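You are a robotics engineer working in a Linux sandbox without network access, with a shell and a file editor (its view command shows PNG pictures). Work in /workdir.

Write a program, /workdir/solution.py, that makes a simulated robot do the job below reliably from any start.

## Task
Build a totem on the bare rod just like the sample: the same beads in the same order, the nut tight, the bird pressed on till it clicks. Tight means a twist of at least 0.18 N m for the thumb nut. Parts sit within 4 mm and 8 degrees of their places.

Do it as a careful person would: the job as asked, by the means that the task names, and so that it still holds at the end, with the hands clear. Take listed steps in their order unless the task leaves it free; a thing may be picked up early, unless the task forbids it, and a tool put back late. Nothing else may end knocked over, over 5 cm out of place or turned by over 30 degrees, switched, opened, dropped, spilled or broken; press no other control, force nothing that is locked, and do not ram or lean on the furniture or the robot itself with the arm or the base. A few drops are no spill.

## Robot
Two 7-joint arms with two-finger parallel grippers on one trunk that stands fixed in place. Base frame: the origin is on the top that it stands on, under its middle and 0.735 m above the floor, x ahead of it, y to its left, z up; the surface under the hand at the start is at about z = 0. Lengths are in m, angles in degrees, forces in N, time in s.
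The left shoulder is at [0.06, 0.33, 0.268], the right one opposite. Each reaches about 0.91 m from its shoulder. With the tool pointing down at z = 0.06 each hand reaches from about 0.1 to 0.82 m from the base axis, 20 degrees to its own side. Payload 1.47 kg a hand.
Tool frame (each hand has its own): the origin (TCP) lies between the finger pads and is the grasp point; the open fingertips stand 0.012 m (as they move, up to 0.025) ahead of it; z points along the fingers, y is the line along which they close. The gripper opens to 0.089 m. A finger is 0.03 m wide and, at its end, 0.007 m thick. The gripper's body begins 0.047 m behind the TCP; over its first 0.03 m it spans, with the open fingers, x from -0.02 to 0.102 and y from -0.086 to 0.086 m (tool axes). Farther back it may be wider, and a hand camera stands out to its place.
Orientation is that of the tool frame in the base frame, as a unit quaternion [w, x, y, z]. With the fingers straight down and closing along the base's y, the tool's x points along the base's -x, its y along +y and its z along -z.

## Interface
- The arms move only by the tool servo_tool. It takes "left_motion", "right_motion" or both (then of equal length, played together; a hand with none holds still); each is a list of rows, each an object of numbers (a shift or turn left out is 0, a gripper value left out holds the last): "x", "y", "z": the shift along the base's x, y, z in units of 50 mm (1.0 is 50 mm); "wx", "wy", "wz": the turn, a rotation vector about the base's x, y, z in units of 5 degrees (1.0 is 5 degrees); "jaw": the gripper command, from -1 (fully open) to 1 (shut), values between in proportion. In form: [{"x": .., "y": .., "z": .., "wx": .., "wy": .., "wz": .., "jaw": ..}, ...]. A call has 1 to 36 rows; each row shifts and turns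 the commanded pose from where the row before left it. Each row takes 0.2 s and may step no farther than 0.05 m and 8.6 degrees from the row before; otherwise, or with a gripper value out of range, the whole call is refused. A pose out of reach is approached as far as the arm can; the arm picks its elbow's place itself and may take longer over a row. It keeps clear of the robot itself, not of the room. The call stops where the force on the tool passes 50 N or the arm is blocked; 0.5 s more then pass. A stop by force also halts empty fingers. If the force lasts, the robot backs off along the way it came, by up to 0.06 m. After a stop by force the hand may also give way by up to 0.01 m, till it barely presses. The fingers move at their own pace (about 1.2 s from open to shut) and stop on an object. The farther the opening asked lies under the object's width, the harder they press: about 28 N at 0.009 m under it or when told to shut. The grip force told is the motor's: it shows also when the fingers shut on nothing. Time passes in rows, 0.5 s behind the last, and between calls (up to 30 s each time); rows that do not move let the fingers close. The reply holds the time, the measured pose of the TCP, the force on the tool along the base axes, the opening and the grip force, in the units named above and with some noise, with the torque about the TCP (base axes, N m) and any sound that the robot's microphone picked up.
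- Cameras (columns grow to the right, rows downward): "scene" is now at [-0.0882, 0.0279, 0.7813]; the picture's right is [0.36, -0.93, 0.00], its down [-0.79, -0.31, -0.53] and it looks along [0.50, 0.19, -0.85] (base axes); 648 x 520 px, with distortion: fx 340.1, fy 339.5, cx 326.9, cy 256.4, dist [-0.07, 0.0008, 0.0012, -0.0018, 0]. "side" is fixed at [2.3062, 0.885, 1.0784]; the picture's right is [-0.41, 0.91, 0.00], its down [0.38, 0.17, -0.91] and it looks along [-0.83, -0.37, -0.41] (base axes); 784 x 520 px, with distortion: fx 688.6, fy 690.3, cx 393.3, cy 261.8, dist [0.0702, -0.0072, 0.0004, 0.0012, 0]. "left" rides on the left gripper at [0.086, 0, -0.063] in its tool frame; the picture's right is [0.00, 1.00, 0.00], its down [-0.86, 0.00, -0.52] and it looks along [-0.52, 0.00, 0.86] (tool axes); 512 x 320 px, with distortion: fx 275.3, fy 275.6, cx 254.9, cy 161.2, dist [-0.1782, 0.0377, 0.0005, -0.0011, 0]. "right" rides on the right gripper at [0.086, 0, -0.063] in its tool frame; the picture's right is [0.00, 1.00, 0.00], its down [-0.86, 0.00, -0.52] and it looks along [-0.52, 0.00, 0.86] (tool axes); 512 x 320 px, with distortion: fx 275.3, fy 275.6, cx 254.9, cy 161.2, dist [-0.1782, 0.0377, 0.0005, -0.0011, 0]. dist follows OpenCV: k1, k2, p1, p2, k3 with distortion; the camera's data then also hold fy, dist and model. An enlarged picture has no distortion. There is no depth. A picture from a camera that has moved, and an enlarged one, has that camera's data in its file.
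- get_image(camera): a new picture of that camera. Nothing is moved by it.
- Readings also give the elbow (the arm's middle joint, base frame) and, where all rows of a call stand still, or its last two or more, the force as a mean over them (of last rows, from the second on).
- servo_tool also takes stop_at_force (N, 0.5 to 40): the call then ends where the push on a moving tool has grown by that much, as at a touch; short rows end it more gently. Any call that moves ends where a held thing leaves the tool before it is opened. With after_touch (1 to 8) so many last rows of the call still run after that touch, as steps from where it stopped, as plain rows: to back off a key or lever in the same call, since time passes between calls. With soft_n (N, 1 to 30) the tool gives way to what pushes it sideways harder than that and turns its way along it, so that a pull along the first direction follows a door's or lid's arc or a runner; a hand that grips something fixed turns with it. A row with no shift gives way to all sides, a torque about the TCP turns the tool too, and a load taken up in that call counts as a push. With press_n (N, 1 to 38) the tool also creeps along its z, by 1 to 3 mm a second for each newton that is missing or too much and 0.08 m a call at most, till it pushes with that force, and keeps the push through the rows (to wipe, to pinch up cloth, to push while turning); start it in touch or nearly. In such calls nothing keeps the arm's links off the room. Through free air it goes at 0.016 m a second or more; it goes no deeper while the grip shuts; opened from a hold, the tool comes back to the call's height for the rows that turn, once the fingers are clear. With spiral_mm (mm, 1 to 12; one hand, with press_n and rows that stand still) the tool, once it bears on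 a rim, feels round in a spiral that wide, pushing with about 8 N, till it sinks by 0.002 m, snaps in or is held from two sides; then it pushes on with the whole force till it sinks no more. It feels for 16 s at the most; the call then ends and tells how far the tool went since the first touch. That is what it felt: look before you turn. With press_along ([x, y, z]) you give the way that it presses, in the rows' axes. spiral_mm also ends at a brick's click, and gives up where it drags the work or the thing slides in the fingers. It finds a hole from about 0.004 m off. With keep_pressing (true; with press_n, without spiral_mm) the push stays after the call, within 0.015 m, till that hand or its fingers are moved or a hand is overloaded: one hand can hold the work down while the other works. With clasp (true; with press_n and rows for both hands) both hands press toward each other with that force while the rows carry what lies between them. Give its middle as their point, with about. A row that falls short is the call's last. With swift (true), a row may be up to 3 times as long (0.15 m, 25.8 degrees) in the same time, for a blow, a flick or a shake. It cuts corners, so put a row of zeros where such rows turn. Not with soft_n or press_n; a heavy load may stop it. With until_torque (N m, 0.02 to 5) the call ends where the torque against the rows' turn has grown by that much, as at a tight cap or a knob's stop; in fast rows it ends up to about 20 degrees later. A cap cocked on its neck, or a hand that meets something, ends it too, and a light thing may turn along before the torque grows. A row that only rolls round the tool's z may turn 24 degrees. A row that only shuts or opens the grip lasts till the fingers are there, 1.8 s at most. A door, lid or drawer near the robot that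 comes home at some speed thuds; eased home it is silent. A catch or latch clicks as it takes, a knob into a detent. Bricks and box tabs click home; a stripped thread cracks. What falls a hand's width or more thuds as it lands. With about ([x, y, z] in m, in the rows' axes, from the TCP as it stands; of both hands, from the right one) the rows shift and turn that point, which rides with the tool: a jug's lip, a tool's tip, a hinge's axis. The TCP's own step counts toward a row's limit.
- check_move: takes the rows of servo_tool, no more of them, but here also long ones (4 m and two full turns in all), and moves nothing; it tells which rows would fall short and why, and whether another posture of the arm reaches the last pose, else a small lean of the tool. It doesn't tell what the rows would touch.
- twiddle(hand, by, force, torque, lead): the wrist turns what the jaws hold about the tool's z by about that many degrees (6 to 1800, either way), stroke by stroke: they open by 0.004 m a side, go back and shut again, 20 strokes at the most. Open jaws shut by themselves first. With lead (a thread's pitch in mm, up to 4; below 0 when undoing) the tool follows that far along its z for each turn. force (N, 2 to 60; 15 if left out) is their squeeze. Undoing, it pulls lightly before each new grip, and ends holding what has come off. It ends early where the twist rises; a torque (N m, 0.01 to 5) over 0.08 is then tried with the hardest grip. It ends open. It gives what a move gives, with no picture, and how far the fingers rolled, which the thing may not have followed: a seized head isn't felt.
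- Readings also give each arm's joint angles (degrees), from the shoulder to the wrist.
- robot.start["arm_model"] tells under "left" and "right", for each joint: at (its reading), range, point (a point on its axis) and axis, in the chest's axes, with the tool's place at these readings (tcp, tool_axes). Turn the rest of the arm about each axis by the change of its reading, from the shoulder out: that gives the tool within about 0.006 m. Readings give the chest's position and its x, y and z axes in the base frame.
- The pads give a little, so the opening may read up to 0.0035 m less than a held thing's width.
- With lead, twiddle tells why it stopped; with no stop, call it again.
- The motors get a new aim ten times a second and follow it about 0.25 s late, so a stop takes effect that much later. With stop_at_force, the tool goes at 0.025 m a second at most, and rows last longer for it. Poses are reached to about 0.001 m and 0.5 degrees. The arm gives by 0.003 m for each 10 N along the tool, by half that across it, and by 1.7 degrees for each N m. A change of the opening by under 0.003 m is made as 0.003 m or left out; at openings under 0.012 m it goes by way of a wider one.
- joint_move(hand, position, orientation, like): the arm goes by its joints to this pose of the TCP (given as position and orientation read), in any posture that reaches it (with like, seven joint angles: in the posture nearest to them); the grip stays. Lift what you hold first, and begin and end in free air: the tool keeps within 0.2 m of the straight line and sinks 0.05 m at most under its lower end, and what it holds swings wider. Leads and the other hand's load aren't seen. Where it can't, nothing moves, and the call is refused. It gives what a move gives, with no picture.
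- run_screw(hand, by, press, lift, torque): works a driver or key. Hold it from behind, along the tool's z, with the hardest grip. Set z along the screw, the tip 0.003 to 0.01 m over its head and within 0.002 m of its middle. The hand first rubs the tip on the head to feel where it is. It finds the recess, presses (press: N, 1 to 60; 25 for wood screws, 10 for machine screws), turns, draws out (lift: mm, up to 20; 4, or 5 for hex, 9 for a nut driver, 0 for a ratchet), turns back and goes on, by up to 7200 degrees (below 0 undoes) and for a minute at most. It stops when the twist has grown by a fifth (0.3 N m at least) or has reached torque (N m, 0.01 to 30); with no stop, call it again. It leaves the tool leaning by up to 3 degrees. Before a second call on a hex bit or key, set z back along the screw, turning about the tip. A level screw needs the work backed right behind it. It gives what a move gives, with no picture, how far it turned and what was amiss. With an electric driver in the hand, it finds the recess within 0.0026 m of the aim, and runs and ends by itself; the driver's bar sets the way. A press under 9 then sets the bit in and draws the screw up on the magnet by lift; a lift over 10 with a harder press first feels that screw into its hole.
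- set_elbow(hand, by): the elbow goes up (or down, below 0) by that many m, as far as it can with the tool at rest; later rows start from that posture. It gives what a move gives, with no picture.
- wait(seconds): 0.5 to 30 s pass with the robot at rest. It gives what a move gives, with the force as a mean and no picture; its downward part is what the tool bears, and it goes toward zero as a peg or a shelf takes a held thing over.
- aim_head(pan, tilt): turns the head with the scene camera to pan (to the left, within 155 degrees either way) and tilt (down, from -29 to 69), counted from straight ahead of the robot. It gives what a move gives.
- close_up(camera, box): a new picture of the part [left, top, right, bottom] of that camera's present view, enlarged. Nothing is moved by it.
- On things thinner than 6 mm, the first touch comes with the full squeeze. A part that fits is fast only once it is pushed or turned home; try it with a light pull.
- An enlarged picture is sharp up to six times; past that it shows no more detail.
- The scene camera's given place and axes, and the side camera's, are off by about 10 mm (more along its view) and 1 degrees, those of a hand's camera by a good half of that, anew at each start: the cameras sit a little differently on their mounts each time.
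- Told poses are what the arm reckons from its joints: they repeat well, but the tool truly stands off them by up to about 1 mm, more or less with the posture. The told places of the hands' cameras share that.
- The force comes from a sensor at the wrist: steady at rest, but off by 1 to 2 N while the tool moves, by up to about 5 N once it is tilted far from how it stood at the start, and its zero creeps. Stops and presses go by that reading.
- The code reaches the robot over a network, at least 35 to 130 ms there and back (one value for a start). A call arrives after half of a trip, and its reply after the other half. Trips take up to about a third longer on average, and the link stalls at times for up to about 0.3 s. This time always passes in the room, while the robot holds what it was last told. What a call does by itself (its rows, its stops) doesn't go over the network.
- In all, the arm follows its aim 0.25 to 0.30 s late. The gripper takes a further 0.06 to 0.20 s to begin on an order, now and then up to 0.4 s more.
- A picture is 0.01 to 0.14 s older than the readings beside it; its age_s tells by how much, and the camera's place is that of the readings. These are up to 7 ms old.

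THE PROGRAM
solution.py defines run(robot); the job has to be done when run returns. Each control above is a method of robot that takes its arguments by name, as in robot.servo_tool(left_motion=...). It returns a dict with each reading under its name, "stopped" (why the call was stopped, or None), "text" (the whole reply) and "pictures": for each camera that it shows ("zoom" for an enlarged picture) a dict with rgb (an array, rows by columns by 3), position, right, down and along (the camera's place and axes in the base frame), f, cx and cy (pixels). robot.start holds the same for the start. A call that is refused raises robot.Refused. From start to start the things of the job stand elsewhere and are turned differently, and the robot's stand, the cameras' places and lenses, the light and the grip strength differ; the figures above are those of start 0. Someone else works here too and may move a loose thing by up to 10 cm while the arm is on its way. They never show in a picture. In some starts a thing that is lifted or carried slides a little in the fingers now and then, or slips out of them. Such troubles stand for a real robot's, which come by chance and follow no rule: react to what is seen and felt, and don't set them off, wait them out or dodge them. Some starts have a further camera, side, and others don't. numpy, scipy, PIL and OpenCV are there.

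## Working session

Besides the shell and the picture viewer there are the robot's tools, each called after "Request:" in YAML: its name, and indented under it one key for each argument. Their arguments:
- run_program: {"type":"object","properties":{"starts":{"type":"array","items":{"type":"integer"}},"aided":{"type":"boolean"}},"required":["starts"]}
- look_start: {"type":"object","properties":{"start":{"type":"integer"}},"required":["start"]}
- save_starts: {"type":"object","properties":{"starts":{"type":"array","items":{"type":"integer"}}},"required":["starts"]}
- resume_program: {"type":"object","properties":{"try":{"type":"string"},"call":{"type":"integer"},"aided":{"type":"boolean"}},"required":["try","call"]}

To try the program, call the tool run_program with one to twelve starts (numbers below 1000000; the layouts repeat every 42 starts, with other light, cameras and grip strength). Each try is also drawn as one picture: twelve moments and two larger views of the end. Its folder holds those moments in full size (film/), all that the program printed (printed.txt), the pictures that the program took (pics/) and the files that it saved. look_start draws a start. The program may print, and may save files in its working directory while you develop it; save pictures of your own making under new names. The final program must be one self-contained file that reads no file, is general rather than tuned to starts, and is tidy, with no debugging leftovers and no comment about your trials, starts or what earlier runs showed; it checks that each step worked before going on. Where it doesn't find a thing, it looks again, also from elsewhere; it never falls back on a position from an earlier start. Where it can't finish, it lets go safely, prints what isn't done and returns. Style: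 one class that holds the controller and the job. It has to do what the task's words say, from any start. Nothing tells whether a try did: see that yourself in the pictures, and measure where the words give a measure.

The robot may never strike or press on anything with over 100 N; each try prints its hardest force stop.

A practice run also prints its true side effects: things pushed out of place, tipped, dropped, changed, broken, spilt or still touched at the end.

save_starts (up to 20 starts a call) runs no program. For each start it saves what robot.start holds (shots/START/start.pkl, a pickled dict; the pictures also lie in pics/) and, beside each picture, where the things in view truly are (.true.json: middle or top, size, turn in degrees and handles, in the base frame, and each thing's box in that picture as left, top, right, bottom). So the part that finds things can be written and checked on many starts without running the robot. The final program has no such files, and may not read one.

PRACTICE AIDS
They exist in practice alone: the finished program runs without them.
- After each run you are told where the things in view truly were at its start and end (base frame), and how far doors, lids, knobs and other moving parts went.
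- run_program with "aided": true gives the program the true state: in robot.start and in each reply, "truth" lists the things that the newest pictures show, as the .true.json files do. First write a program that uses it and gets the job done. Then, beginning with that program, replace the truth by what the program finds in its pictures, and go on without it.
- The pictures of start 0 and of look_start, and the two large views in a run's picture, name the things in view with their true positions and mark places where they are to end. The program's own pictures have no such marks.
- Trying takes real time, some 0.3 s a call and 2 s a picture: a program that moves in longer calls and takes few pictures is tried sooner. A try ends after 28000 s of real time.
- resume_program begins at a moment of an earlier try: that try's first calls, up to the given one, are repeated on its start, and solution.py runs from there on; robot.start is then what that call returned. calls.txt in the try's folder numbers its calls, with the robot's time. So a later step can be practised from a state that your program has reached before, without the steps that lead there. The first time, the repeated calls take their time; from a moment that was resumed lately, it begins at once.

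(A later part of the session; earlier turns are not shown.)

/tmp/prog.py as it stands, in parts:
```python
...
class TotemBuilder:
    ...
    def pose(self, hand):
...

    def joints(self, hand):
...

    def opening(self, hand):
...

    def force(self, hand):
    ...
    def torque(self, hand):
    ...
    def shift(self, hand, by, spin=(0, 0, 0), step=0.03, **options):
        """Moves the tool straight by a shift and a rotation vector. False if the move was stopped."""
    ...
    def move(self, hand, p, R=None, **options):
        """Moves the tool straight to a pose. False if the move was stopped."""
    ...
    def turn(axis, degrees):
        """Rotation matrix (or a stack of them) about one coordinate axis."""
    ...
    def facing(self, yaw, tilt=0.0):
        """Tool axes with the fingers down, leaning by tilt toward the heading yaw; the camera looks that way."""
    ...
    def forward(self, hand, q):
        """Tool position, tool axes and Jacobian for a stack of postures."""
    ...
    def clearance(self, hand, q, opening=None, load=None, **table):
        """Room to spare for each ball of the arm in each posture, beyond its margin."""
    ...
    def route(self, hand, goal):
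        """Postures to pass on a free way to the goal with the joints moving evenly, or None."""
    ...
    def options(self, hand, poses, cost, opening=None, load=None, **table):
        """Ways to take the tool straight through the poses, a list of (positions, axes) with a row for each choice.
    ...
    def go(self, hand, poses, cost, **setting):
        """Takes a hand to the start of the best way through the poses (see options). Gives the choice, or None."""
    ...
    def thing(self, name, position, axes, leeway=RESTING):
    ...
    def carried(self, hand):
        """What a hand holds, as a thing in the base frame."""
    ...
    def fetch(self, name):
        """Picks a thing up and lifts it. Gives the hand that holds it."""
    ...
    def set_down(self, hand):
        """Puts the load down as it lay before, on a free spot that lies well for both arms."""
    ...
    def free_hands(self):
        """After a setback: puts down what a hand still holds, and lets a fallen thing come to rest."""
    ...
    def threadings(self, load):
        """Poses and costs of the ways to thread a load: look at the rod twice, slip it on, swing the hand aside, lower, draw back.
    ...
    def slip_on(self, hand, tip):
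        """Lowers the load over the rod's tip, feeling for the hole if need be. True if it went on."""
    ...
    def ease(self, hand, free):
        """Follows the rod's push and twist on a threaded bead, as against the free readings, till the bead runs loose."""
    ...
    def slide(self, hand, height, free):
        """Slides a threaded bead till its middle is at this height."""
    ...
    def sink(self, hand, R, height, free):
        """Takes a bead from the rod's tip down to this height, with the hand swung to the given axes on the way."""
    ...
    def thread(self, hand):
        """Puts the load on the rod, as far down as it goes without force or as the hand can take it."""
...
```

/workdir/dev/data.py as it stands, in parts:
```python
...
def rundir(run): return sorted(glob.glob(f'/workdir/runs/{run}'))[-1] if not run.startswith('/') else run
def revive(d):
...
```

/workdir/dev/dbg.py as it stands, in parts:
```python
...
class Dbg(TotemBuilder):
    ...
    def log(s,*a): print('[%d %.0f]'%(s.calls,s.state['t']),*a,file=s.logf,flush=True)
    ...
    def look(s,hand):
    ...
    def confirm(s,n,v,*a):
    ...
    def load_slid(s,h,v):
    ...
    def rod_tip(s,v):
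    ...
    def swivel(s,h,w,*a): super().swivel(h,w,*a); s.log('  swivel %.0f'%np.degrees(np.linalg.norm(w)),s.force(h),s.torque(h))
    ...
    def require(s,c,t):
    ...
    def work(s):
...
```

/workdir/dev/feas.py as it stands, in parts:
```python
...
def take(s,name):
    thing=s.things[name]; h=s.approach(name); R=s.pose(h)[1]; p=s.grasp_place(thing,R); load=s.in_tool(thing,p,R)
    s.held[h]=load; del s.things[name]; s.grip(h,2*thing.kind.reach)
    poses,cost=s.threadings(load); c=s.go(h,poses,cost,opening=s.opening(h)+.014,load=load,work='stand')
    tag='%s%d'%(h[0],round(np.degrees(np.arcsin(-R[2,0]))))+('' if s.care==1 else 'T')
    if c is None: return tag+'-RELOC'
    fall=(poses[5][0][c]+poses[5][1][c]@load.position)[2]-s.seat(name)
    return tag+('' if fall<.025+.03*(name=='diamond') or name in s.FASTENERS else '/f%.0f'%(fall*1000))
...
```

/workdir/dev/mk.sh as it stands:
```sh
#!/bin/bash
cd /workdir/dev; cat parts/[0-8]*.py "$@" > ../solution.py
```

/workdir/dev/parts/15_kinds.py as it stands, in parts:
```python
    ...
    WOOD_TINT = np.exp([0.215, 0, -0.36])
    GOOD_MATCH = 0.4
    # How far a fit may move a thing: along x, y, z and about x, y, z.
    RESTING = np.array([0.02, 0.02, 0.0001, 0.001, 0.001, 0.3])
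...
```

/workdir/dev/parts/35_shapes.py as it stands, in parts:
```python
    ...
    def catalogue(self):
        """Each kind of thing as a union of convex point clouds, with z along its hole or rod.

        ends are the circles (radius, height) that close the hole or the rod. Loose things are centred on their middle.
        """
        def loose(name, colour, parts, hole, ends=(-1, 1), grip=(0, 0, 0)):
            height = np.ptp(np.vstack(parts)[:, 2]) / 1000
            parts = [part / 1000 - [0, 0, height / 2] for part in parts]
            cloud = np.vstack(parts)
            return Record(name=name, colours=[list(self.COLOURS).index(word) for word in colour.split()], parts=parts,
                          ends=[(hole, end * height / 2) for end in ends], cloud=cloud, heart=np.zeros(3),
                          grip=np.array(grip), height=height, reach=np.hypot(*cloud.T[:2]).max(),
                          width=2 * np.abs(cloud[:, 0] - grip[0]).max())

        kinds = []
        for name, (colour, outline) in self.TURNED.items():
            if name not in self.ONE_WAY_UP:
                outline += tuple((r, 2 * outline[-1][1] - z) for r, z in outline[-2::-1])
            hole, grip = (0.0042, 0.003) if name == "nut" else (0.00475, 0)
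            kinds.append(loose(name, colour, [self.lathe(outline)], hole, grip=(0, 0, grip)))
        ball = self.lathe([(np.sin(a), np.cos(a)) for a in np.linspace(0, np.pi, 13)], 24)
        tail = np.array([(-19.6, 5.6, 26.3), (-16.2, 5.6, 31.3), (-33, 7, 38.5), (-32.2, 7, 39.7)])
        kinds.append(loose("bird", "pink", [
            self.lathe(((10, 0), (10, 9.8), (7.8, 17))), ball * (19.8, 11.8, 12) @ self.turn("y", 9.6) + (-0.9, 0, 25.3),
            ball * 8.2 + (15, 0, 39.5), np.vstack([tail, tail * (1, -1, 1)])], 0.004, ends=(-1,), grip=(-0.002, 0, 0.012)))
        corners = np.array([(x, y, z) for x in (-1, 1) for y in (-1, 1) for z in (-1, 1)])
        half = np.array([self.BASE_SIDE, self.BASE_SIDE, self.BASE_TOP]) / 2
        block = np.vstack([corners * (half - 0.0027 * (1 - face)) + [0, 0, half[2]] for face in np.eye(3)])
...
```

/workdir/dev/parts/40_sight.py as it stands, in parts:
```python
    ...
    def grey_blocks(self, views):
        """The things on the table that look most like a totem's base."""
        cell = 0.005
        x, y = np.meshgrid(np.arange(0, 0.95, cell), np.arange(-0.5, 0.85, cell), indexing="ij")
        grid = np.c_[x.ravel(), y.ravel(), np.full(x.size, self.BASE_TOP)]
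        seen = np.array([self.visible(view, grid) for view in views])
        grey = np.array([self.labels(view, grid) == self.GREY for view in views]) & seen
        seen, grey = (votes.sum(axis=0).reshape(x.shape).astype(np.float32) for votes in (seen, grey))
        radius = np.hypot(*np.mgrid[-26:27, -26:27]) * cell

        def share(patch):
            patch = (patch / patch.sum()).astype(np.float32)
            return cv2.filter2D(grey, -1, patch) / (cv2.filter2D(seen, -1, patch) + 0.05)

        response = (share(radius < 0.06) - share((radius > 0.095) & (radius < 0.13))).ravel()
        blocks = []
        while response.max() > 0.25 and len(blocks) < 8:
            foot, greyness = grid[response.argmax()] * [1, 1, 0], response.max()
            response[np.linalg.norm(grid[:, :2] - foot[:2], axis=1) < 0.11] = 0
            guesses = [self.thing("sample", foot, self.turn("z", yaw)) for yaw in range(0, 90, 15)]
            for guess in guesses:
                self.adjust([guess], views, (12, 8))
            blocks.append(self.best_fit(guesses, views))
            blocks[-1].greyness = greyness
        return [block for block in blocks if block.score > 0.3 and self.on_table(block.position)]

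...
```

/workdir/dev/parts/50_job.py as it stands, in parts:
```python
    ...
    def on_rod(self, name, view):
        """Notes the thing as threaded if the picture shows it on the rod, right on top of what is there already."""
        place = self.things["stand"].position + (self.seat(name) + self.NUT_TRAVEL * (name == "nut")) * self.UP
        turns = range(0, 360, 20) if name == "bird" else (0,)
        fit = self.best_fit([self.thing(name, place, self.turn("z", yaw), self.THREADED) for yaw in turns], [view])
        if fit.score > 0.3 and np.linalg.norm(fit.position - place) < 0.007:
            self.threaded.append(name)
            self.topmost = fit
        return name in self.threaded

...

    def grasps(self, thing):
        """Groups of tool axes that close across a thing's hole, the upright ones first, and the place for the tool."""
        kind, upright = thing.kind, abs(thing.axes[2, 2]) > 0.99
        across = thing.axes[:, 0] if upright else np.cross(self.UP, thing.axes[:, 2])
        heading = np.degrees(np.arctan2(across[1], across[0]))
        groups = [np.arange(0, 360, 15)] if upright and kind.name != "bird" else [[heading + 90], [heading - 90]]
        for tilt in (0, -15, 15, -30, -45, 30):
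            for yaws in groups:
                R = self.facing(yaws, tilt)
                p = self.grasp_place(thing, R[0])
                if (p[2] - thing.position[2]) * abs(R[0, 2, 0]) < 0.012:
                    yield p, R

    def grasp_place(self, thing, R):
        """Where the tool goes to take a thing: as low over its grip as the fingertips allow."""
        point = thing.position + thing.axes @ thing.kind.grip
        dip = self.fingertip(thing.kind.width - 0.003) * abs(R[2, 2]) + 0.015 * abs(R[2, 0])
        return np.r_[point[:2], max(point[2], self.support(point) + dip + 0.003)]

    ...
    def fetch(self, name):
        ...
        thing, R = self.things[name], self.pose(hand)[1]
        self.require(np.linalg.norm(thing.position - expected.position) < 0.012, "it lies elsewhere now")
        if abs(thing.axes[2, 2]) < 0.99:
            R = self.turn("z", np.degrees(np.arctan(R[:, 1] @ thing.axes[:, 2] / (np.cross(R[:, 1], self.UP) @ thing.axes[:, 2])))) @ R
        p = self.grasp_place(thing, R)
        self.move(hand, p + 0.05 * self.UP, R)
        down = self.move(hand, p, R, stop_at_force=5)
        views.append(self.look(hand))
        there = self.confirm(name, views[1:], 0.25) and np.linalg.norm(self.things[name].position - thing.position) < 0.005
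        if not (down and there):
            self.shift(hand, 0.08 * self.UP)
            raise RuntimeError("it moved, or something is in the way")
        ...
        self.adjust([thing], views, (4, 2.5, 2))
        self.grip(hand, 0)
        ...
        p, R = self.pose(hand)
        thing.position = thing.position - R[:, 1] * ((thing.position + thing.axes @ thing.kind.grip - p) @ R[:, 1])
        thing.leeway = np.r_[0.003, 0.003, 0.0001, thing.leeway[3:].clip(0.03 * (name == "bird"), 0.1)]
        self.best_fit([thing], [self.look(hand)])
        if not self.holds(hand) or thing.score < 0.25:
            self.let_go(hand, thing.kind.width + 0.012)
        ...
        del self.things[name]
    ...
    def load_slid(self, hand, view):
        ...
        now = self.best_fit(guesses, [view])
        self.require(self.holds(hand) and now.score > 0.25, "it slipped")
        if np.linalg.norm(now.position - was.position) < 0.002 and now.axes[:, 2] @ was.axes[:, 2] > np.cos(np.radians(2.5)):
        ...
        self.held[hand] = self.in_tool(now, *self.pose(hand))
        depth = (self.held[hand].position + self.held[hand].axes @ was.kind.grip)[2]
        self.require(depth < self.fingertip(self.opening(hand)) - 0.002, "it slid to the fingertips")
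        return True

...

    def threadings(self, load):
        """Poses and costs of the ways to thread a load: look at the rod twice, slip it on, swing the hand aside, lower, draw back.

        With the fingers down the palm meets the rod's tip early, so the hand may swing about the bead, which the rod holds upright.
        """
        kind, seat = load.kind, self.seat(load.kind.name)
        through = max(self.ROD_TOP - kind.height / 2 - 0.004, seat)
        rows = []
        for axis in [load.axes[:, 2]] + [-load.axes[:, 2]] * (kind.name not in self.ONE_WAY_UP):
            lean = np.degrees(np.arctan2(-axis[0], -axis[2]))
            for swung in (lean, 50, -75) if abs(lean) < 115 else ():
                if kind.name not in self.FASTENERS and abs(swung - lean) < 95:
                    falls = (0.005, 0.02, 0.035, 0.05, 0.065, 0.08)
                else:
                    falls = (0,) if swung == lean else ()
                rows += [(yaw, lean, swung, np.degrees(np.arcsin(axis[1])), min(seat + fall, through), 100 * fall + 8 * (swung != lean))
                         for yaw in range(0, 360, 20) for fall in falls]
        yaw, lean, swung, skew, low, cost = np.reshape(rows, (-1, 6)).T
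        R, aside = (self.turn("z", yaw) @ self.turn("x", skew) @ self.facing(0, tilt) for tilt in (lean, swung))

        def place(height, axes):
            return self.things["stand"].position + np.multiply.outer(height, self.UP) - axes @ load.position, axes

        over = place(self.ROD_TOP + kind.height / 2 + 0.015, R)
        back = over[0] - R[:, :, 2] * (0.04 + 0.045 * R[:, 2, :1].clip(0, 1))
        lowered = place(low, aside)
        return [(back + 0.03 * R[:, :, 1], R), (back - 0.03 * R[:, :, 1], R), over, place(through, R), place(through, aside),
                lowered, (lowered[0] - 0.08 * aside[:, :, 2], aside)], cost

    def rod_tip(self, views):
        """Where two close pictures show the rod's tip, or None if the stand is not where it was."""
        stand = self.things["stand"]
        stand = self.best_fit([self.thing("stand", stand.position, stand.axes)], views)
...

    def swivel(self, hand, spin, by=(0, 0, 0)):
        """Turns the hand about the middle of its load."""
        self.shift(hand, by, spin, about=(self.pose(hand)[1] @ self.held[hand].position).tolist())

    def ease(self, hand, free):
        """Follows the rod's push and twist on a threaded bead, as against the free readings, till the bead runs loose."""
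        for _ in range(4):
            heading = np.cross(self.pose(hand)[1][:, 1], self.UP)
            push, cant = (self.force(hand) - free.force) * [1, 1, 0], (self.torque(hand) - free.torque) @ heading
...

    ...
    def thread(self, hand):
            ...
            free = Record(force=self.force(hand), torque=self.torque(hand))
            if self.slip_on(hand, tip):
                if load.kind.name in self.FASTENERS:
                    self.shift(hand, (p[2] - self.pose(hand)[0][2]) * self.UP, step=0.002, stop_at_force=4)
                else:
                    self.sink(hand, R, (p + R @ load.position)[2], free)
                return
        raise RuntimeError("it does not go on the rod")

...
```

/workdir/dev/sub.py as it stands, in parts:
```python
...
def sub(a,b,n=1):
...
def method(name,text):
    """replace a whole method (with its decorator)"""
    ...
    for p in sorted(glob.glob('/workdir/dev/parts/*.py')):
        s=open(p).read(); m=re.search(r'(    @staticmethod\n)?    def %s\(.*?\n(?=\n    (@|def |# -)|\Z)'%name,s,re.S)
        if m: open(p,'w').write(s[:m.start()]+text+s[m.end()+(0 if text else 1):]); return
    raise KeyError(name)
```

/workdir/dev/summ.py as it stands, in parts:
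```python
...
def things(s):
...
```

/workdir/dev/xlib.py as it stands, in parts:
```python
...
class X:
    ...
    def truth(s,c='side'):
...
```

```bash
cd /workdir/dev; cat > /tmp/g.py <<'E'
from sub import *
sub('''    GOOD_MATCH = 0.4
''','''    GOOD_MATCH, FAIR_MATCH = 0.4, 0.3
''')
sub('''self.confirm(name, views[1:], 0.25)''','''self.confirm(name, views[1:], self.FAIR_MATCH)''')
sub('''thing.score < 0.25:''','''thing.score < self.FAIR_MATCH:''')
sub('''now.score > 0.25,''','''now.score > self.FAIR_MATCH,''')
sub('''fit.score > 0.3 and np''','''fit.score > self.FAIR_MATCH and np''')
sub('''block.score > 0.3 and''','''block.score > self.FAIR_MATCH and''')
sub('''            hole, grip = (0.0042, 0.003) if name == "nut" else (0.00475, 0)
''','''            hole, grip = 0.0042 if name == "nut" else 0.00475, {"nut": 0.003, "bell": -0.006}.get(name, 0)
''')
sub('''        ends are the circles (radius, height) that close the hole or the rod. Loose things are centred on their middle.
''','''        ends are the circles (radius, height) that close the hole or the rod. Loose things are centred on their middle,
        and grip is the point between the fingers that hold them.
''')
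sub('''        depth = (self.held[hand].position + self.held[hand].axes @ was.kind.grip)[2]
        self.require(depth < self.fingertip''','''        self.require(self.grip_point(self.held[hand])[2] < self.fingertip''')
sub('''        point = thing.position + thing.axes @ thing.kind.grip
''','''        point = self.grip_point(thing)
''')
sub('''((thing.position + thing.axes @ thing.kind.grip - p) @ R[:, 1])''','''((self.grip_point(thing) - p) @ R[:, 1])''')
sub('''    def grasps(self''','''    @staticmethod
    def grip_point(thing):
        return thing.position + thing.axes @ thing.kind.grip

    def grasps(self''')
method('threadings','''    def threadings(self, load):
        """Poses and costs of the ways to thread a load: look at the rod twice, slip it on, swing the hand aside, lower, draw back.

        With the fingers down the palm meets the rod's tip early, so the hand may swing about the bead, which the rod holds
        upright. What lies the wrong way up in the fingers goes on the rod just for such a swing, and can be turned over then.
        """
        kind, seat = load.kind, self.seat(load.kind.name)
        through = max(self.ROD_TOP - kind.height / 2 - 0.004, seat)
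        rows = []
        for way_up in (1, -1):
            axis = way_up * load.axes[:, 2]
            lean, skew = np.degrees([np.arctan2(-axis[0], -axis[2]), np.arcsin(axis[1])])
            if way_up < 0 and kind.name in self.ONE_WAY_UP:
                ends = [(-90, through, 0)] * int(abs(lean) < 50)
            elif kind.name in self.FASTENERS:
                ends = [(lean, seat, 0)]
            else:
                ends = [(swung, min(seat + fall, through), 100 * fall + 8 * (swung != lean)) for swung in (lean, 50, -75)
                        for fall in (0.005, 0.02, 0.035, 0.05, 0.065, 0.08) if abs(swung - lean) < 95]
            rows += [(yaw, lean, skew, *end) for yaw in range(0, 360, 20) for end in ends if abs(lean) < 115]
        yaw, lean, skew, swung, low, cost = np.reshape(rows, (-1, 6)).T
        R, aside = (self.turn("z", yaw) @ self.turn("x", skew) @ self.facing(0, tilt) for tilt in (lean, swung))

        def place(height, axes):
            return self.things["stand"].position + np.multiply.outer(height, self.UP) - axes @ load.position, axes

        over = place(self.ROD_TOP + kind.height / 2 + 0.015, R)
        back = over[0] - R[:, :, 2] * (0.04 + 0.045 * R[:, 2, :1].clip(0, 1))
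        lowered = place(low, aside)
        return [(back + 0.03 * R[:, :, 1], R), (back - 0.03 * R[:, :, 1], R), over, place(through, R), place(through, aside),
                lowered, (lowered[0] - 0.08 * aside[:, :, 2], aside)], cost
''')
method('swivel','''    def swivel(self, hand, spin, by=(0, 0, 0)):
        """Turns the hand about the point where it grips its load."""
        self.shift(hand, by, spin, about=(self.pose(hand)[1] @ self.grip_point(self.held[hand])).tolist())
''')
method('sink','''    def swing(self, hand, R, free):
        """Swings the hand to the given axes about a bead on the rod's tip, so that the bead turns between the fingers."""
        load, spin = self.held[hand], self.spin(self.pose(hand)[1], R)
        if np.linalg.norm(spin) > 0.1:
            self.slide(hand, self.ROD_TOP - load.kind.height / 2 - 0.004, free)
            pivot, upright = self.grip_point(load), self.carried(hand).axes
            slack = 0.07 * spin / np.linalg.norm(spin)
            for part in ((spin + slack) / 2, (spin + slack) / 2, -slack):
                self.ease(hand, free)
                self.swivel(hand, part)
            load.axes = self.pose(hand)[1].T @ upright
            load.position = pivot - load.axes @ load.kind.grip
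''')
sub('''            if self.slip_on(hand, tip):
                if load.kind.name in self.FASTENERS:
                    self.shift(hand, (p[2] - self.pose(hand)[0][2]) * self.UP, step=0.002, stop_at_force=4)
                else:
                    self.sink(hand, R, (p + R @ load.position)[2], free)
                return
''','''            if not self.slip_on(hand, tip):
                continue
            height = (p + R @ load.position)[2]
            self.swing(hand, R, free)
            if load.kind.name in self.ONE_WAY_UP and self.carried(hand).axes[2, 2] < 0:
                self.slide(hand, self.ROD_TOP + load.kind.height / 2 + 0.02, free)
                continue
            if load.kind.name in self.FASTENERS:
                self.shift(hand, (height - self.carried(hand).position[2]) * self.UP, step=0.002, stop_at_force=4)
            else:
                self.slide(hand, height, free)
            return
''')
sub('''        for _ in range(4):
            load = self.held[hand]''','''        for _ in range(5):
            load = self.held[hand]''')
E
PYTHONPATH=.:$PYTHONPATH python3 /tmp/g.py
cat > r_x.py <<'E'
class Flip(Dbg):
    """lays things upside down or on their side first, then lets the job deal with them"""
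    def onrod(s,h,swung):
        load=s.held[h]; name=load.kind.name
        one=s.ONE_WAY_UP; s.ONE_WAY_UP=(); fa=s.FASTENERS; s.FASTENERS=()
        poses,cost=s.threadings(load); s.ONE_WAY_UP=one; s.FASTENERS=fa
        R0=poses[0][1]; lean=np.degrees(np.arctan2(-R0[:,2,0],-R0[:,2,2])); keep=(lean>-45)
        poses=[(p[keep],R[keep]) for p,R in poses[:4]]; p,R=poses[3]
        R2=R@s.turn('y',-(swung-lean[keep])); poses.append((p+R@load.position-R2@load.position,R2))
        c=s.go(h,poses,0*cost[keep],opening=s.opening(h)+.014,load=load,work='stand')
        v=[s.look(h)]; s.move(h,poses[1][0][c],poses[1][1][c]); v.append(s.look(h)); s.load_slid(h,v[-1]); tip=s.rod_tip(v)
        s.move(h,poses[2][0][c],poses[2][1][c]); free=Record(force=s.force(h),torque=s.torque(h))
        s.log('on',s.slip_on(h,tip)); s.swing(h,R2[c],free); s.slide(h,s.ROD_TOP+load.kind.height/2+.02,free); s.load_slid(h,s.look(h))
    def mount(s,name):
        if name in s.plan:
            try:
                h=s.fetch(name); s.onrod(h,-90)
                if s.plan[name]==180: s.onrod(h,0)
                s.set_down(h); s.look(h); s.log('LAID',s.truth[name])
            except RuntimeError as e: s.log('LAYING FAILED',e); s.free_hands()
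        return super().mount(name)
def run(robot):
    s=Flip(robot); s.plan={'drum':90,'bell':180,'nut':180} if robot.start['left_position'][0]>.34 else {'melon':90,'bell':90,'nut':90}
    s.work()
E
python3 - <<'E'
import pickle
for n in (4,6,10,12,14,18,22,26): print(n,pickle.load(open(f'/workdir/shots/{n}/start.pkl','rb'))['left_position'])
E
./mk.sh dbg.py r_x.py; python3 feas.py 7 4
```

```text
4 [0.462, 0.3674, 0.2952]
6 [0.3715, 0.3839, 0.3033]
10 [0.3788, 0.5169, 0.2924]
12 [0.4497, 0.4898, 0.329]
14 [0.3334, 0.4224, 0.3484]
18 [0.3579, 0.2934, 0.365]
22 [0.3564, 0.2961, 0.3209]
26 [0.3717, 0.4271, 0.3046]
7  21s
4 bird:l-15 23s
```

Request:
run_program:
  starts: [6,14,7,1]
  aided: true

```text
start 6: the program crashed; ended at 263 s after 171 calls; force stops 0; side effects: totem white drum is still touched; picture: runs/040_start6/film.png
truly, at the start (base frame, m): totem stand middle [0.476, 0.302, 0.144], turned 152.0 degrees; ball bead middle [0.703, 0.175, 0.02], turned 33.0 degrees; saucer bead middle [0.674, 0.316, 0.009], turned -35.0 degrees; melon bead middle [0.595, 0.2, 0.018], turned 50.0 degrees; drum bead middle [0.25, 0.089, 0.015], turned 9.0 degrees; diamond bead middle [0.4, 0.155, 0.015], turned -50.0 degrees; bell bead middle [0.759, 0.232, 0.017], turned -142.0 degrees; berry bead middle [0.579, 0.432, 0.014], turned 31.0 degrees; thumb nut middle [0.357, 0.067, 0.007], turned -23.0 degrees; bird finial middle [0.537, 0.153, 0.012], turned 137.0 degrees; sample totem middle [0.401, 0.495, 0.163], turned 29.0 degrees; barrel bead middle [0.396, 0.014, 0.023], turned 45.0 degrees; cone bead middle [0.53, 0.021, 0.016], turned 45.0 degrees
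truly, at the end (base frame, m): totem stand middle [0.476, 0.302, 0.144], turned 152.0 degrees; ball bead middle [0.477, 0.303, 0.065], turned 118.0 degrees; saucer bead middle [0.477, 0.302, 0.094], turned 1.0 degrees; melon bead middle [0.477, 0.302, 0.121], turned 124.0 degrees; drum bead middle [0.453, -0.053, 0.193], turned 38.0 degrees; diamond bead middle [0.4, 0.155, 0.015], turned -50.0 degrees; bell bead middle [0.759, 0.232, 0.017], turned -142.0 degrees; berry bead middle [0.579, 0.432, 0.014], turned 31.0 degrees; thumb nut middle [0.357, 0.067, 0.007], turned -23.0 degrees; bird finial middle [0.537, 0.153, 0.012], turned 137.0 degrees; barrel bead middle [0.396, 0.014, 0.023], turned 45.0 degrees; cone bead middle [0.53, 0.021, 0.016], turned 45.0 degrees
Traceback (most recent call last):
  File "solution.py", line 1458, in run
    s.work()
    ~~~~~~^^
  File "solution.py", line 1429, in work
    try: super().work()
         ~~~~~~~~~~~~^^
  File "solution.py", line 1338, in work
    self.mount(name)
    ~~~~~~~~~~^^^^^^
  File "solution.py", line 1451, in mount
    h=s.fetch(name); s.onrod(h,-90)
                     ~~~~~~~^^^^^^^
  File "solution.py", line 1445, in onrod
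    v=[s.look(h)]; s.move(h,poses[1][0][c],poses[1][1][c]); v.append(s.look(h)); s.load_slid(h,v[-1]); tip=s.rod_tip(v)
                   ~~~~~~^^^^^^^^^^^^^^^^^^^^^^^^^^^^^^^^^
  File "solution.py", line 143, in move
    return self.shift(hand, p - at, self.spin(axes, axes if R is None else R), **options)
           ~~~~~~~~~~^^^^^^^^^^^^^^^^^^^^^^^^^^^^^^^^^^^^^^^^^^^^^^^^^^^^^^^^^^^^^^^^^^^^
  File "solution.py", line 136, in shift
    row = dict(zip(("x", "y", "z", "wx", "wy", "wz"), map(float, np.r_[by / 0.05, spin / 5] / count)))
TypeError: only length-1 arrays can be converted to Python scalars

start 14: the program ran to its end; ended at 934 s after 695 calls; force stops 0; side effects: none; picture: runs/040_start14/film.png
truly, at the start (base frame, m): totem stand middle [0.427, 0.195, 0.144], turned 11.0 degrees; ball bead middle [0.413, 0.317, 0.02], turned -17.0 degrees; saucer bead middle [0.44, 0.489, 0.009], turned 64.0 degrees; melon bead middle [0.566, 0.235, 0.018], turned 14.0 degrees; drum bead middle [0.464, -0.029, 0.015], turned 172.0 degrees; diamond bead middle [0.235, 0.183, 0.015], turned -166.0 degrees; bell bead middle [0.616, 0.416, 0.017], turned 36.0 degrees; berry bead middle [0.344, 0.4, 0.014], turned -156.0 degrees; thumb nut middle [0.42, 0.389, 0.007], turned -52.0 degrees; bird finial middle [0.504, 0.385, 0.012], turned 1.0 degrees; barrel bead middle [0.47, 0.04, 0.023], turned 90.0 degrees; sample totem middle [0.207, 0.437, 0.163], turned 101.0 degrees; cone bead middle [0.56, 0.14, 0.016], turned 90.0 degrees
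truly, at the end (base frame, m): totem stand middle [0.427, 0.195, 0.144], turned 11.0 degrees; ball bead middle [0.426, 0.195, 0.065], turned -30.0 degrees; saucer bead middle [0.427, 0.195, 0.094], turned 89.0 degrees; melon bead middle [0.426, 0.194, 0.121], turned -116.0 degrees; drum bead middle [0.427, 0.194, 0.154], turned 160.0 degrees; diamond bead middle [0.427, 0.195, 0.184], turned 138.0 degrees; bell bead middle [0.363, 0.004, 0.017], turned -46.0 degrees; berry bead middle [0.344, 0.4, 0.014], turned -156.0 degrees; thumb nut middle [0.42, 0.389, 0.007], turned -52.0 degrees; bird finial middle [0.504, 0.385, 0.012], turned 1.0 degrees; sample totem middle [0.207, 0.437, 0.163], turned 101.0 degrees
The diamond: this hand cannot bring it to the rod.
The diamond: this hand cannot bring it to the rod.
The bell: it slipped.
The bell: it slipped.
The bell: it slipped.
The bell: it slipped.
The bell: it slipped.
The bell: it moved, or something is in the way.
The bell: it moved, or something is in the way.
The bell: it moved, or something is in the way.
The bell: it moved, or something is in the way.
The bell: it moved, or something is in the way.
The totem is not done: the bell is not on the rod. On the rod: ball, saucer, melon, drum, diamond.

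start 7: the program crashed; ended at 272 s after 178 calls; force stops 0; side effects: totem white drum is still touched; picture: runs/040_start7/film.png
truly, at the start (base frame, m): totem stand middle [0.271, 0.357, 0.144], turned -9.0 degrees; ball bead middle [0.604, 0.087, 0.02], turned -54.0 degrees; saucer bead middle [0.443, 0.5, 0.009], turned 20.0 degrees; melon bead middle [0.476, 0.407, 0.018], turned 150.0 degrees; drum bead middle [0.311, 0.144, 0.015], turned 113.0 degrees; diamond bead middle [0.452, 0.295, 0.015], turned -90.0 degrees; bell bead middle [0.548, 0.57, 0.017], turned -52.0 degrees; berry bead middle [0.298, 0.507, 0.014], turned -66.0 degrees; thumb nut middle [0.607, 0.368, 0.007], turned 72.0 degrees; bird finial middle [0.34, 0.603, 0.012], turned -172.0 degrees; barrel bead middle [0.47, 0.14, 0.023], turned 90.0 degrees; sample totem middle [0.174, 0.551, 0.163], turned 77.0 degrees; cone bead middle [0.56, 0.24, 0.016], turned 90.0 degrees
truly, at the end (base frame, m): totem stand middle [0.271, 0.357, 0.144], turned -9.0 degrees; ball bead middle [0.271, 0.358, 0.065], turned -84.0 degrees; saucer bead middle [0.27, 0.357, 0.094], turned 19.0 degrees; melon bead middle [0.271, 0.356, 0.121], turned -125.0 degrees; drum bead middle [0.524, 0.282, 0.138], turned 136.0 degrees; diamond bead middle [0.452, 0.295, 0.015], turned -90.0 degrees; bell bead middle [0.548, 0.57, 0.017], turned -52.0 degrees; berry bead middle [0.298, 0.507, 0.014], turned -66.0 degrees; thumb nut middle [0.607, 0.368, 0.007], turned 72.0 degrees; bird finial middle [0.34, 0.603, 0.012], turned -172.0 degrees; cone bead middle [0.56, 0.24, 0.016], turned 90.0 degrees; barrel bead middle [0.47, 0.14, 0.023], turned 90.0 degrees; sample totem middle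 [0.174, 0.551, 0.163], turned 77.0 degrees
Traceback (most recent call last):
  File "solution.py", line 1458, in run
    s.work()
    ~~~~~~^^
  File "solution.py", line 1429, in work
    try: super().work()
         ~~~~~~~~~~~~^^
  File "solution.py", line 1338, in work
    self.mount(name)
    ~~~~~~~~~~^^^^^^
  File "solution.py", line 1451, in mount
    h=s.fetch(name); s.onrod(h,-90)
                     ~~~~~~~^^^^^^^
  File "solution.py", line 1445, in onrod
    v=[s.look(h)]; s.move(h,poses[1][0][c],poses[1][1][c]); v.append(s.look(h)); s.load_slid(h,v[-1]); tip=s.rod_tip(v)
                   ~~~~~~^^^^^^^^^^^^^^^^^^^^^^^^^^^^^^^^^
  File "solution.py", line 143, in move
    return self.shift(hand, p - at, self.spin(axes, axes if R is None else R), **options)
           ~~~~~~~~~~^^^^^^^^^^^^^^^^^^^^^^^^^^^^^^^^^^^^^^^^^^^^^^^^^^^^^^^^^^^^^^^^^^^^
  File "solution.py", line 136, in shift
    row = dict(zip(("x", "y", "z", "wx", "wy", "wz"), map(float, np.r_[by / 0.05, spin / 5] / count)))
TypeError: only length-1 arrays can be converted to Python scalars

start 1: the program ran to its end; ended at 534 s after 538 calls; force stops 0; side effects: none; picture: runs/040_start1/film.png
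truly, at the start (base frame, m): totem stand middle [0.334, 0.337, 0.144], turned 99.0 degrees; ball bead middle [0.47, 0.385, 0.02], turned 126.0 degrees; saucer bead middle [0.377, 0.473, 0.009], turned 20.0 degrees; melon bead middle [0.509, 0.498, 0.018], turned -72.0 degrees; drum bead middle [0.186, 0.327, 0.015], turned -78.0 degrees; diamond bead middle [0.291, 0.175, 0.015], turned 96.0 degrees; bell bead middle [0.489, 0.577, 0.017], turned 14.0 degrees; berry bead middle [0.252, 0.481, 0.014], turned 25.0 degrees; thumb nut middle [0.444, 0.173, 0.007], turned 83.0 degrees; bird finial middle [0.176, 0.477, 0.012], turned 98.0 degrees; sample totem middle [0.048, 0.491, 0.163], turned 125.0 degrees
truly, at the end (base frame, m): totem stand middle [0.334, 0.337, 0.144], turned 99.0 degrees; ball bead middle [0.318, 0.061, 0.02], turned -130.0 degrees; saucer bead middle [0.377, 0.473, 0.009], turned 20.0 degrees; melon bead middle [0.509, 0.498, 0.018], turned -72.0 degrees; drum bead middle [0.186, 0.327, 0.015], turned -78.0 degrees; diamond bead middle [0.291, 0.175, 0.015], turned 96.0 degrees; bell bead middle [0.489, 0.577, 0.017], turned 14.0 degrees; berry bead middle [0.252, 0.481, 0.014], turned 25.0 degrees; thumb nut middle [0.444, 0.173, 0.007], turned 83.0 degrees; bird finial middle [0.176, 0.477, 0.012], turned 98.0 degrees; sample totem middle [0.048, 0.491, 0.163], turned 125.0 degrees
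The ball: this hand cannot bring it to the rod.
The ball: this hand cannot bring it to the rod.
The ball: this hand cannot bring it to the rod.
The ball: this hand cannot bring it to the rod.
The ball: this hand cannot bring it to the rod.
The ball: this hand cannot bring it to the rod.
The ball: this hand cannot bring it to the rod.
The ball: this hand cannot bring it to the rod.
The ball: this hand cannot bring it to the rod.
The ball: this hand cannot bring it to the rod.
The totem is not done: the ball is not on the rod. On the rod: nothing.
```

```bash
cd /workdir/dev; sed -n 1,16p ../runs/040_start1/log.txt | cut -c1-170; echo; sed -n '/CKPT saucer/,$p' ../runs/040_start14/log.txt | grep -v "swivel" | cut -c1-200 | sed -n 8,85p
```

```text
[1 2]    servo r [0.6648, -0.3304, 0.3969] F [0.0, -0.4, -0.2] T [0.04, 0.01, 0.02] o 0.0888 0.1  ['right hand out of reach, approached as far as the arm can: row 7 (row 
[51 102] survey samp 0.62/1 stan 0.64/0 diam 0.88/0 drum 0.87/1 barr 0.83/0 ball 0.75/1 sauc 0.69/2 cone 0.68/1 berr 0.67/1 nut 0.63/0 bird 0.63/2 melo 0.61/2 bell 0.59/1
[54 111] read 54 ball saucer melon drum diamond bell berry
[61 126] read 61 ball saucer melon drum diamond bell berry
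[61 126] ==== CKPT ball cpu 31
[69 145] approach ball left tilt 0 cpu 3
[78 154]   load 78 0.90 slide 0.2 turn 1.6 o 0.0476 17.4 err [-1.7  1.   0.5] tilt 0
[78 154] ==== CKPT thread cpu 35
[80 157] REFUSED joint_move it found no way there; nothing moved
[81 157] REFUSED joint_move it found no way there; nothing moved
[82 157] REFUSED joint_move it found no way there; nothing moved
[83 157] REFUSED joint_move it found no way there; nothing moved
[84 157] REFUSED joint_move it found no way there; nothing moved
[85 157] REFUSED joint_move it found no way there; nothing moved
[86 157] REFUSED joint_move it found no way there; nothing moved
[87 157] REFUSED joint_move it found no way there; nothing moved

[123 206]   let go, above seat 5 lean 50 F [ 0.6  0.4 -0.4]
[126 208]   on_rod saucer 126 True 0.69 [-0.5  0.2 -0.2]
[129 214] approach melon left tilt -0 cpu 1
[138 223]   load 138 0.90 slide 0.2 turn 0.4 o 0.0469 17.3 err [-1.   0.7  0.5] tilt 0
[143 230]   load 143 0.88 slide -0.6 turn 0.2 o 0.0469 17.0 err [-0.   0.7  0.5] tilt 0
[143 230]   tip 141 0.82 [ 0.2  0.1 -0. ] lean -0 err [-0.6  0.9 -0.1] REL(tool) [-0.1 -0.6  0.6]
[146 237] on True
[154 249]   load 154 0.80 slide 1.2 turn 0.2 o 0.0469 17.0 err [-1.2 -1.2  0.5] tilt 0
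[158 259]    servo l [0.3668, 0.0209, 0.0328] F [-0.9, 0.5, 0.5] T [-0.01, -0.06, -0.01] o 0.0469 16.8 stopped in row 3 (left hand): FORCE 
[158 259]   let go, above seat -97 lean -0 F [-0.9  0.5  0.5]
[161 261] LAID {'name': 'melon bead', 'centre': [0.367, 0.014, 0.023], 'size': [0.047, 0.047, 0.036], 'yaw': 105.0, 'tilt': 97, 'foot_top_z': [-0.008, 0.055]}
[161 261] ==== CKPT melon cpu 41
[161 261] ==== CKPT search cpu 41
[163 263]   on_rod melon 163 False 0.02 [-0.7 -0.   0.5]
[165 266]   on_rod melon 165 False 0.03 [ 0.6 -0.3 -0.7]
[165 266] FOUND melon (array([0.3657, 0.0144, 0.0233]), array([ 0.9835, -0.1205, -0.135 ]), np.float64(0.61), 'err [-1.3  0.4  0.3] tilt 97')
[167 270] approach melon left tilt 0 cpu 0
[168 270]   confirm drum 168 True 0.50 err [-1.1  0.5  0.1] tilt 0
[176 279]   load 176 0.67 slide 1.1 turn 0.9 o 0.0464 17.4 err [-2.1  1.   1.2] tilt 97
[176 279] ==== CKPT thread cpu 43
[182 287]   load 182 0.78 slide -0.1 turn 0.4 o 0.0464 16.8 err [-0.5  1.1  2.4] tilt 178
[182 287]   tip 180 0.72 [-0.  -0.3 -0.6] lean -81 err [-0.9  0.3 -0.7] REL(tool) [-2.9  0.3  1.4]
[186 301]   let go, above seat 5 lean -81 F [ 0.   0.2 -0.5]
[189 303]   on_rod melon 189 True 0.74 [-0.5 -0.3  0.7]
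[189 303] ==== CKPT drum cpu 45
[193 311] approach drum left tilt 0 cpu 2
[202 320]   load 202 0.72 slide 0.2 turn 0.4 o 0.0407 17.4 err [-1.6  0.2  0.1] tilt 0
[202 320] ==== CKPT thread cpu 48
[208 327]   load 208 0.68 slide 0.3 turn 0.7 o 0.0407 17.1 err [-1.3 -1.1  1. ] tilt 0
[208 327]   tip 206 0.76 [-0.2 -0.1  0.1] lean -0 err [-1.3  0.3  0.1] REL(tool) [-1.3  0.6  0.9]
[222 349]   let go, above seat 5 lean -75 F [-0.2  0.3 -0.5]
[225 351]   on_rod drum 225 True 0.78 [ 0.5 -0.6  0.8]
[225 351] ==== CKPT diamond cpu 49
[231 364] approach diamond left tilt -15 cpu 2
[240 373]   load 240 0.87 slide -0.2 turn 1.4 o 0.0513 17.3 err [-1.6  0.6 -0.4] tilt 0
[240 373] ==== CKPT thread cpu 51
[243 379] REFUSED joint_move it found no way there; nothing moved
[244 379] REFUSED joint_move it found no way there; nothing moved
[245 379] REFUSED joint_move it found no way there; nothing moved
[246 379] REFUSED joint_move it found no way there; nothing moved
[247 379] REFUSED joint_move it found no way there; nothing moved
[248 379] REFUSED joint_move it found no way there; nothing moved
[249 379] REFUSED joint_move it found no way there; nothing moved
[250 379] REFUSED joint_move it found no way there; nothing moved
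[251 379] REFUSED joint_move it found no way there; nothing moved
[252 379] REFUSED joint_move it found no way there; nothing moved
[253 379] REFUSED joint_move it found no way there; nothing moved
[254 379] REFUSED joint_move it found no way there; nothing moved
[255 379] REFUSED joint_move it found no way there; nothing moved
[256 379] REFUSED joint_move it found no way there; nothing moved
[257 379] REFUSED joint_move it found no way there; nothing moved
[258 379] REFUSED joint_move it found no way there; nothing moved
[259 379] REFUSED joint_move it found no way there; nothing moved
[260 379] REFUSED joint_move it found no way there; nothing moved
[261 379] REFUSED joint_move it found no way there; nothing moved
[262 379] REFUSED joint_move it found no way there; nothing moved
[263 379] REFUSED joint_move it found no way there; nothing moved
[264 379] REFUSED joint_move it found no way there; nothing moved
[265 379] REFUSED joint_move it found no way there; nothing moved
[266 379] REFUSED joint_move it found no way there; nothing moved
[267 379] REFUSED joint_move it found no way there; nothing moved
[268 379] REFUSED joint_move it found no way there; nothing moved
[269 379] REFUSED joint_move it found no way there; nothing moved
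[270 379] REFUSED joint_move it found no way there; nothing moved
[271 379] REFUSED joint_move it found no way there; nothing moved
[272 379] REFUSED joint_move it found no way there; nothing moved
[273 379] REFUSED joint_move it found no way there; nothing moved
[274 379] REFUSED joint_move it found no way there; nothing moved
[275 379] REFUSED joint_move it found no way there; nothing moved
[276 379] REFUSED joint_move it found no way there; nothing moved
[277 379] REFUSED joint_move it found no way there; nothing moved
[277 379] TROUBLE this hand cannot bring it to the rod
[279 390] REFUSED joint_move it found no way there; nothing moved
[280 390] REFUSED joint_move it found no way there; nothing moved
[281 390] REFUSED joint_move it found no way there; nothing moved
[282 390] REFUSED joint_move it found no way there; nothing moved
[285 398]   let go, above seat -169 lean -15 F [-0.5 -0.1 -0.6]
[287 400] ==== CKPT search cpu 58
```

```bash
cd /workdir/dev; cat > /tmp/a.py <<'E'
from data import *
for run,ck in (('040_start1','78_'),('040_start14','240_'),('037_start49','18')):
    f=[x for x in sorted(glob.glob(rundir(run)+'/'+ck+'*thread.ckpt'))][0]; s=revive(pickle.load(open(f,'rb'))); s.care=getattr(s,'care',1); h='left'
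    load=s.held[h]; poses,cost=s.threadings(load); print(run,os.path.basename(f),np.degrees(s.joints(h)).round(),s.pose(h)[0])
    for k,(i,q) in enumerate(s.options(h,poses,cost,opening=s.opening(h)+.014,load=load,work='stand')):
        way=s.route(h,q); st=s.joints(h)
        for g in way or []:
            legs=int((np.abs(g-st)/[0.6,0.6,0.6,0.6,0.8,0.8,2.0]).max())+1; Q=np.linspace(st,g,legs+1)[1:]; st=g
            if k<1:
              for qq in Q:
                c=s.clearance(h,qq[None],load=load)[0]; p,R,_=s.forward(h,qq[None]); print('   ',np.degrees(qq).round(),p[0].round(2),'toolz',R[0,:,2].round(1),'room %.0f'%(1000*c.min()),'slack %.0f'%s.slack(h,qq))
        if k>0: break
E
PYTHONPATH=.:$PYTHONPATH python3 /tmp/a.py; sed -n 78,82p ../runs/040_start1/calls.txt;  sed -n 184,192p ../runs/037_start49/calls.txt; grep -c REFUSED ../runs/0[3-4]*/log.txt | grep -v ":0"
```

```text
040_start1 78_thread.ckpt [  43.   52.  -78.  110. -124.  -68.    4.] [0.4689 0.3867 0.1072]
    [ 41.  29. -63. 114. -96. -28.   8.] [0.65 0.36 0.19] toolz [ 0.7  0.1 -0.7] room 101 slack 53
    [ 39.   5. -48. 118. -68.  13.  12.] [0.68 0.41 0.31] toolz [ 0.7  0.4 -0.6] room 81 slack 49
    [ 37. -18. -33. 122. -40.  53.  16.] [0.56 0.4  0.35] toolz [ 0.4  0.3 -0.8] room 63 slack 45
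    [ 35. -42. -19. 126. -12.  94.  20.] [0.33 0.31 0.37] toolz [-0.  0. -1.] room 43 slack 41
040_start14 240_thread.ckpt [-25.  25.  92. 144. 140. -58.  -6.] [0.2335 0.1842 0.1087]
    [-23.  14.  84. 130. 121. -33.  -2.] [0.4  0.04 0.16] toolz [ 0.5 -0.2 -0.9] room 29 slack 37
    [-21.   2.  75. 117. 102.  -8.   2.] [ 0.5  -0.08  0.34] toolz [ 0.6 -0.6 -0.5] room 94 slack 50
    [-23. -18.  56. 119.  61.  34.   4.] [ 0.49 -0.06  0.4 ] toolz [ 0.4 -0.7 -0.6] room 117 slack 48
    [-25. -38.  37. 121.  20.  76.   7.] [0.41 0.16 0.38] toolz [ 0.3  0.  -1. ] room 62 slack 46
037_start49 188_thread.ckpt [-92.  31. 126. 157. -34.  48. 137.] [0.3097 0.1438 0.1071]
    [-85.   8. 115. 133. -17.  66. 127.] [0.39 0.19 0.15] toolz [-0.1  0.2 -1. ] room 76 slack 34
    [-73. -11.  83. 132.  -6.  76. 120.] [0.37 0.32 0.15] toolz [-0.4  0.4 -0.8] room 41 slack 35
    [-60. -31.  51. 131.   4.  87. 114.] [0.34 0.39 0.25] toolz [-0.4  0.2 -0.9] room 35 slack 36
    [-48. -51.  19. 130.  15.  98. 107.] [0.29 0.38 0.37] toolz [ 0. -0. -1.] room 50 slack 37
78 153.8 s get_image
79 157.1 s joint_move
80 166.5 s wait
81 168.2 s joint_move
82 169.6 s joint_move
184 287.6 s servo_tool
185 289.0 s servo_tool
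186 289.1 s get_image
187 290.4 s servo_tool
188 290.5 s get_image
189 293.6 s joint_move
190 296.3 s wait
191 299.3 s joint_move
192 301.9 s joint_move
../runs/037_start49/log.txt:1
../runs/040_start1/log.txt:254
../runs/040_start14/log.txt:74
../runs/040_start6/log.txt:5
../runs/040_start7/log.txt:5
```

```bash
cd /workdir/dev; sed -n '/CKPT bell/,$p' ../runs/040_start14/log.txt | grep -v "REFUSED" | cut -c1-200 | head -40; grep -n -B8 "CKPT bell" ../runs/040_start14/log.txt | cut -c1-200
```

```text
[417 543] ==== CKPT bell cpu 75
[417 543] ==== CKPT search cpu 75
[419 545]   on_rod bell 419 False 0.00 [0. 0. 0.]
[421 546]   on_rod bell 421 False 0.00 [0. 0. 0.]
[421 546] FOUND bell (array([ 0.3465, -0.0014,  0.017 ]), array([-0.,  0., -1.]), np.float64(0.76), 'err [-1.5  0.6  0. ] tilt 180')
[423 551] approach bell left tilt 0 cpu 1
[432 560]   load 432 0.69 slide 1.4 turn 2.7 o 0.0508 16.7 err [-2.   0.   1.1] tilt 180
[432 560] ==== CKPT thread cpu 79
[437 565]   load 437 0.81 slide -6.6 turn 0.9 o 0.0508 17.7 err [-0.7 -0.6  1.2] tilt 178
[441 568]   load 441 0.83 slide -3.9 turn 0.4 o 0.0508 17.5 err [-0.6 -0.6  0.9] tilt 178
[445 571]   load 445 0.83 slide 1.1 turn 0.5 o 0.0508 17.4 err [-1.4 -1.1  0.4] tilt 178
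[445 571]   tip 443 0.77 [-0.1 -0.1 -0.8] lean -4 err [-1.1  0.3 -0.9] REL(tool) [-1.5  0.5  1.2]
[450 581]   swivel 45 [-4.4 -3.2  2.9] [ 0.11 -0.02 -0.03]
[451 582]   swivel 1 [-0.9 -0.8  2.6] [ 0.1  -0.08 -0.04]
[452 583]   swivel 45 [-0.9 -3.5  0.5] [ 0.1  -0.06 -0.03]
[453 584]   swivel 1 [-2.7 -1.4  3. ] [ 0.12 -0.09 -0.07]
[454 585]   swivel 0 [-0.1 -0.6  0.6] [ 0.12 -0.07 -0.05]
[455 586]   swivel 4 [ 0.  -0.2 -0.8] [ 0.03  0.01 -0.05]
[456 587]   swivel 1 [ 0.3 -0.6 -0.7] [ 0.03  0.   -0.05]
[463 598] TROUBLE it slipped
[463 598]   load 463 0.24 slide -1.6 turn 4.4 o 0.0508 17.3 err [-1.8 -3.2 -2.9] tilt 1
[468 611]    servo l [0.3769, 0.0411, 0.0335] F [-0.9, 0.1, 0.9] T [0.03, -0.07, -0.02] o 0.0508 17.6 stopped in row 3 (left hand): FORCE 
[468 611]   let go, above seat -195 lean -0 F [-0.9  0.1  0.9]
[470 613] ==== CKPT search cpu 83
[472 615]   on_rod bell 472 False 0.00 [0. 0. 0.]
[474 616]   on_rod bell 474 False 0.00 [0. 0. 0.]
[474 616] FOUND bell (array([0.3992, 0.0741, 0.0211]), array([-0.0161,  0.0825, -0.9965]), np.float64(0.86), 'err [-3.8  0.1  4.1] tilt 180')
[477 624] approach bell left tilt -0 cpu 1
[486 632]   load 486 0.76 slide -0.3 turn 0.7 o 0.0513 17.2 err [-1.   0.9  0.1] tilt 180
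[486 632] ==== CKPT thread cpu 88
[491 637]   load 491 0.77 slide -0.2 turn 0.5 o 0.0513 17.0 err [ 0.1  1.2 -0.1] tilt 178
[491 637]   tip 489 0.74 [-0.1 -0.1 -0.4] lean -3 err [-1.2  0.2 -0.5] REL(tool) [1.2 1.  0.5]
[495 645]    servo l [0.426, 0.1931, 0.2824] F [-0.9, 0.4, 1.0] T [0.02, -0.02, 0.0] o 0.0513 17.3 stopped in row 6 (left hand): FORCE 
[496 646]    servo l [0.426, 0.1931, 0.2824] F [-0.9, 0.3, 1.0] T [0.0, -0.03, 0.0] o 0.0513 17.4 stopped in row 2 (left hand): FORCE 
[497 648]    servo l [0.4261, 0.193, 0.2824] F [-1.2, 0.2, 0.8] T [0.0, -0.06, 0.0] o 0.0513 17.2 stopped in row 2 (left hand): FORCE 
[499 650]   swivel 46 [ 0.5 -4.9  1.6] [ 0.08 -0.18 -0.02]
[500 651]   swivel 1 [-0.7 -3.1  0.5] [ 0.05  0.02 -0.02]
[501 652]   swivel 1 [ 0.1 -0.7 -0.5] [ 0.07 -0.07  0.03]
[502 654]   swivel 46 [-1.  -2.5  3.9] [ 0.07 -0.11 -0.03]
[503 655]   swivel 0 [-1.4 -2.4  2.3] [ 0.09 -0.04 -0.01]
195-[405 522]   swivel 1 [ 0.   0.  -0.7] [ 0.05 -0.02 -0.1 ]
196-[406 523]   swivel 1 [-2.5  0.3 -0.3] [ 0.   -0.04 -0.09]
197-[407 524]   swivel 0 [-1.3  0.3 -0.5] [-0.01 -0.07 -0.09]
198-[408 525]    servo l [0.4389, 0.2157, 0.2607] F [0.1, 0.2, -1.5] T [0.06, -0.06, -0.08] o 0.0508 16.3 stopped in row 2 (left hand): FORCE 
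199-[410 528]   load 410 0.62 slide 4.2 turn 1.3 o 0.0508 17.3 err [2.8 5.9 4.1] tilt 4
200-[414 540]    servo l [0.3855, -0.0131, 0.0491] F [-0.9, 0.4, 1.2] T [0.01, -0.06, -0.01] o 0.0508 17.0 stopped in row 3 (left hand): FORCE 
201-[414 540]   let go, above seat -185 lean 0 F [-0.9  0.4  1.2]
202-[417 543] LAID {'name': 'bell bead', 'centre': [0.348, -0.002, 0.017], 'size': [0.052, 0.052, 0.034], 'yaw': -51.0, 'tilt': 180, 'foot_top_z': [0.0, 0.034]}
203:[417 543] ==== CKPT bell cpu 75
```

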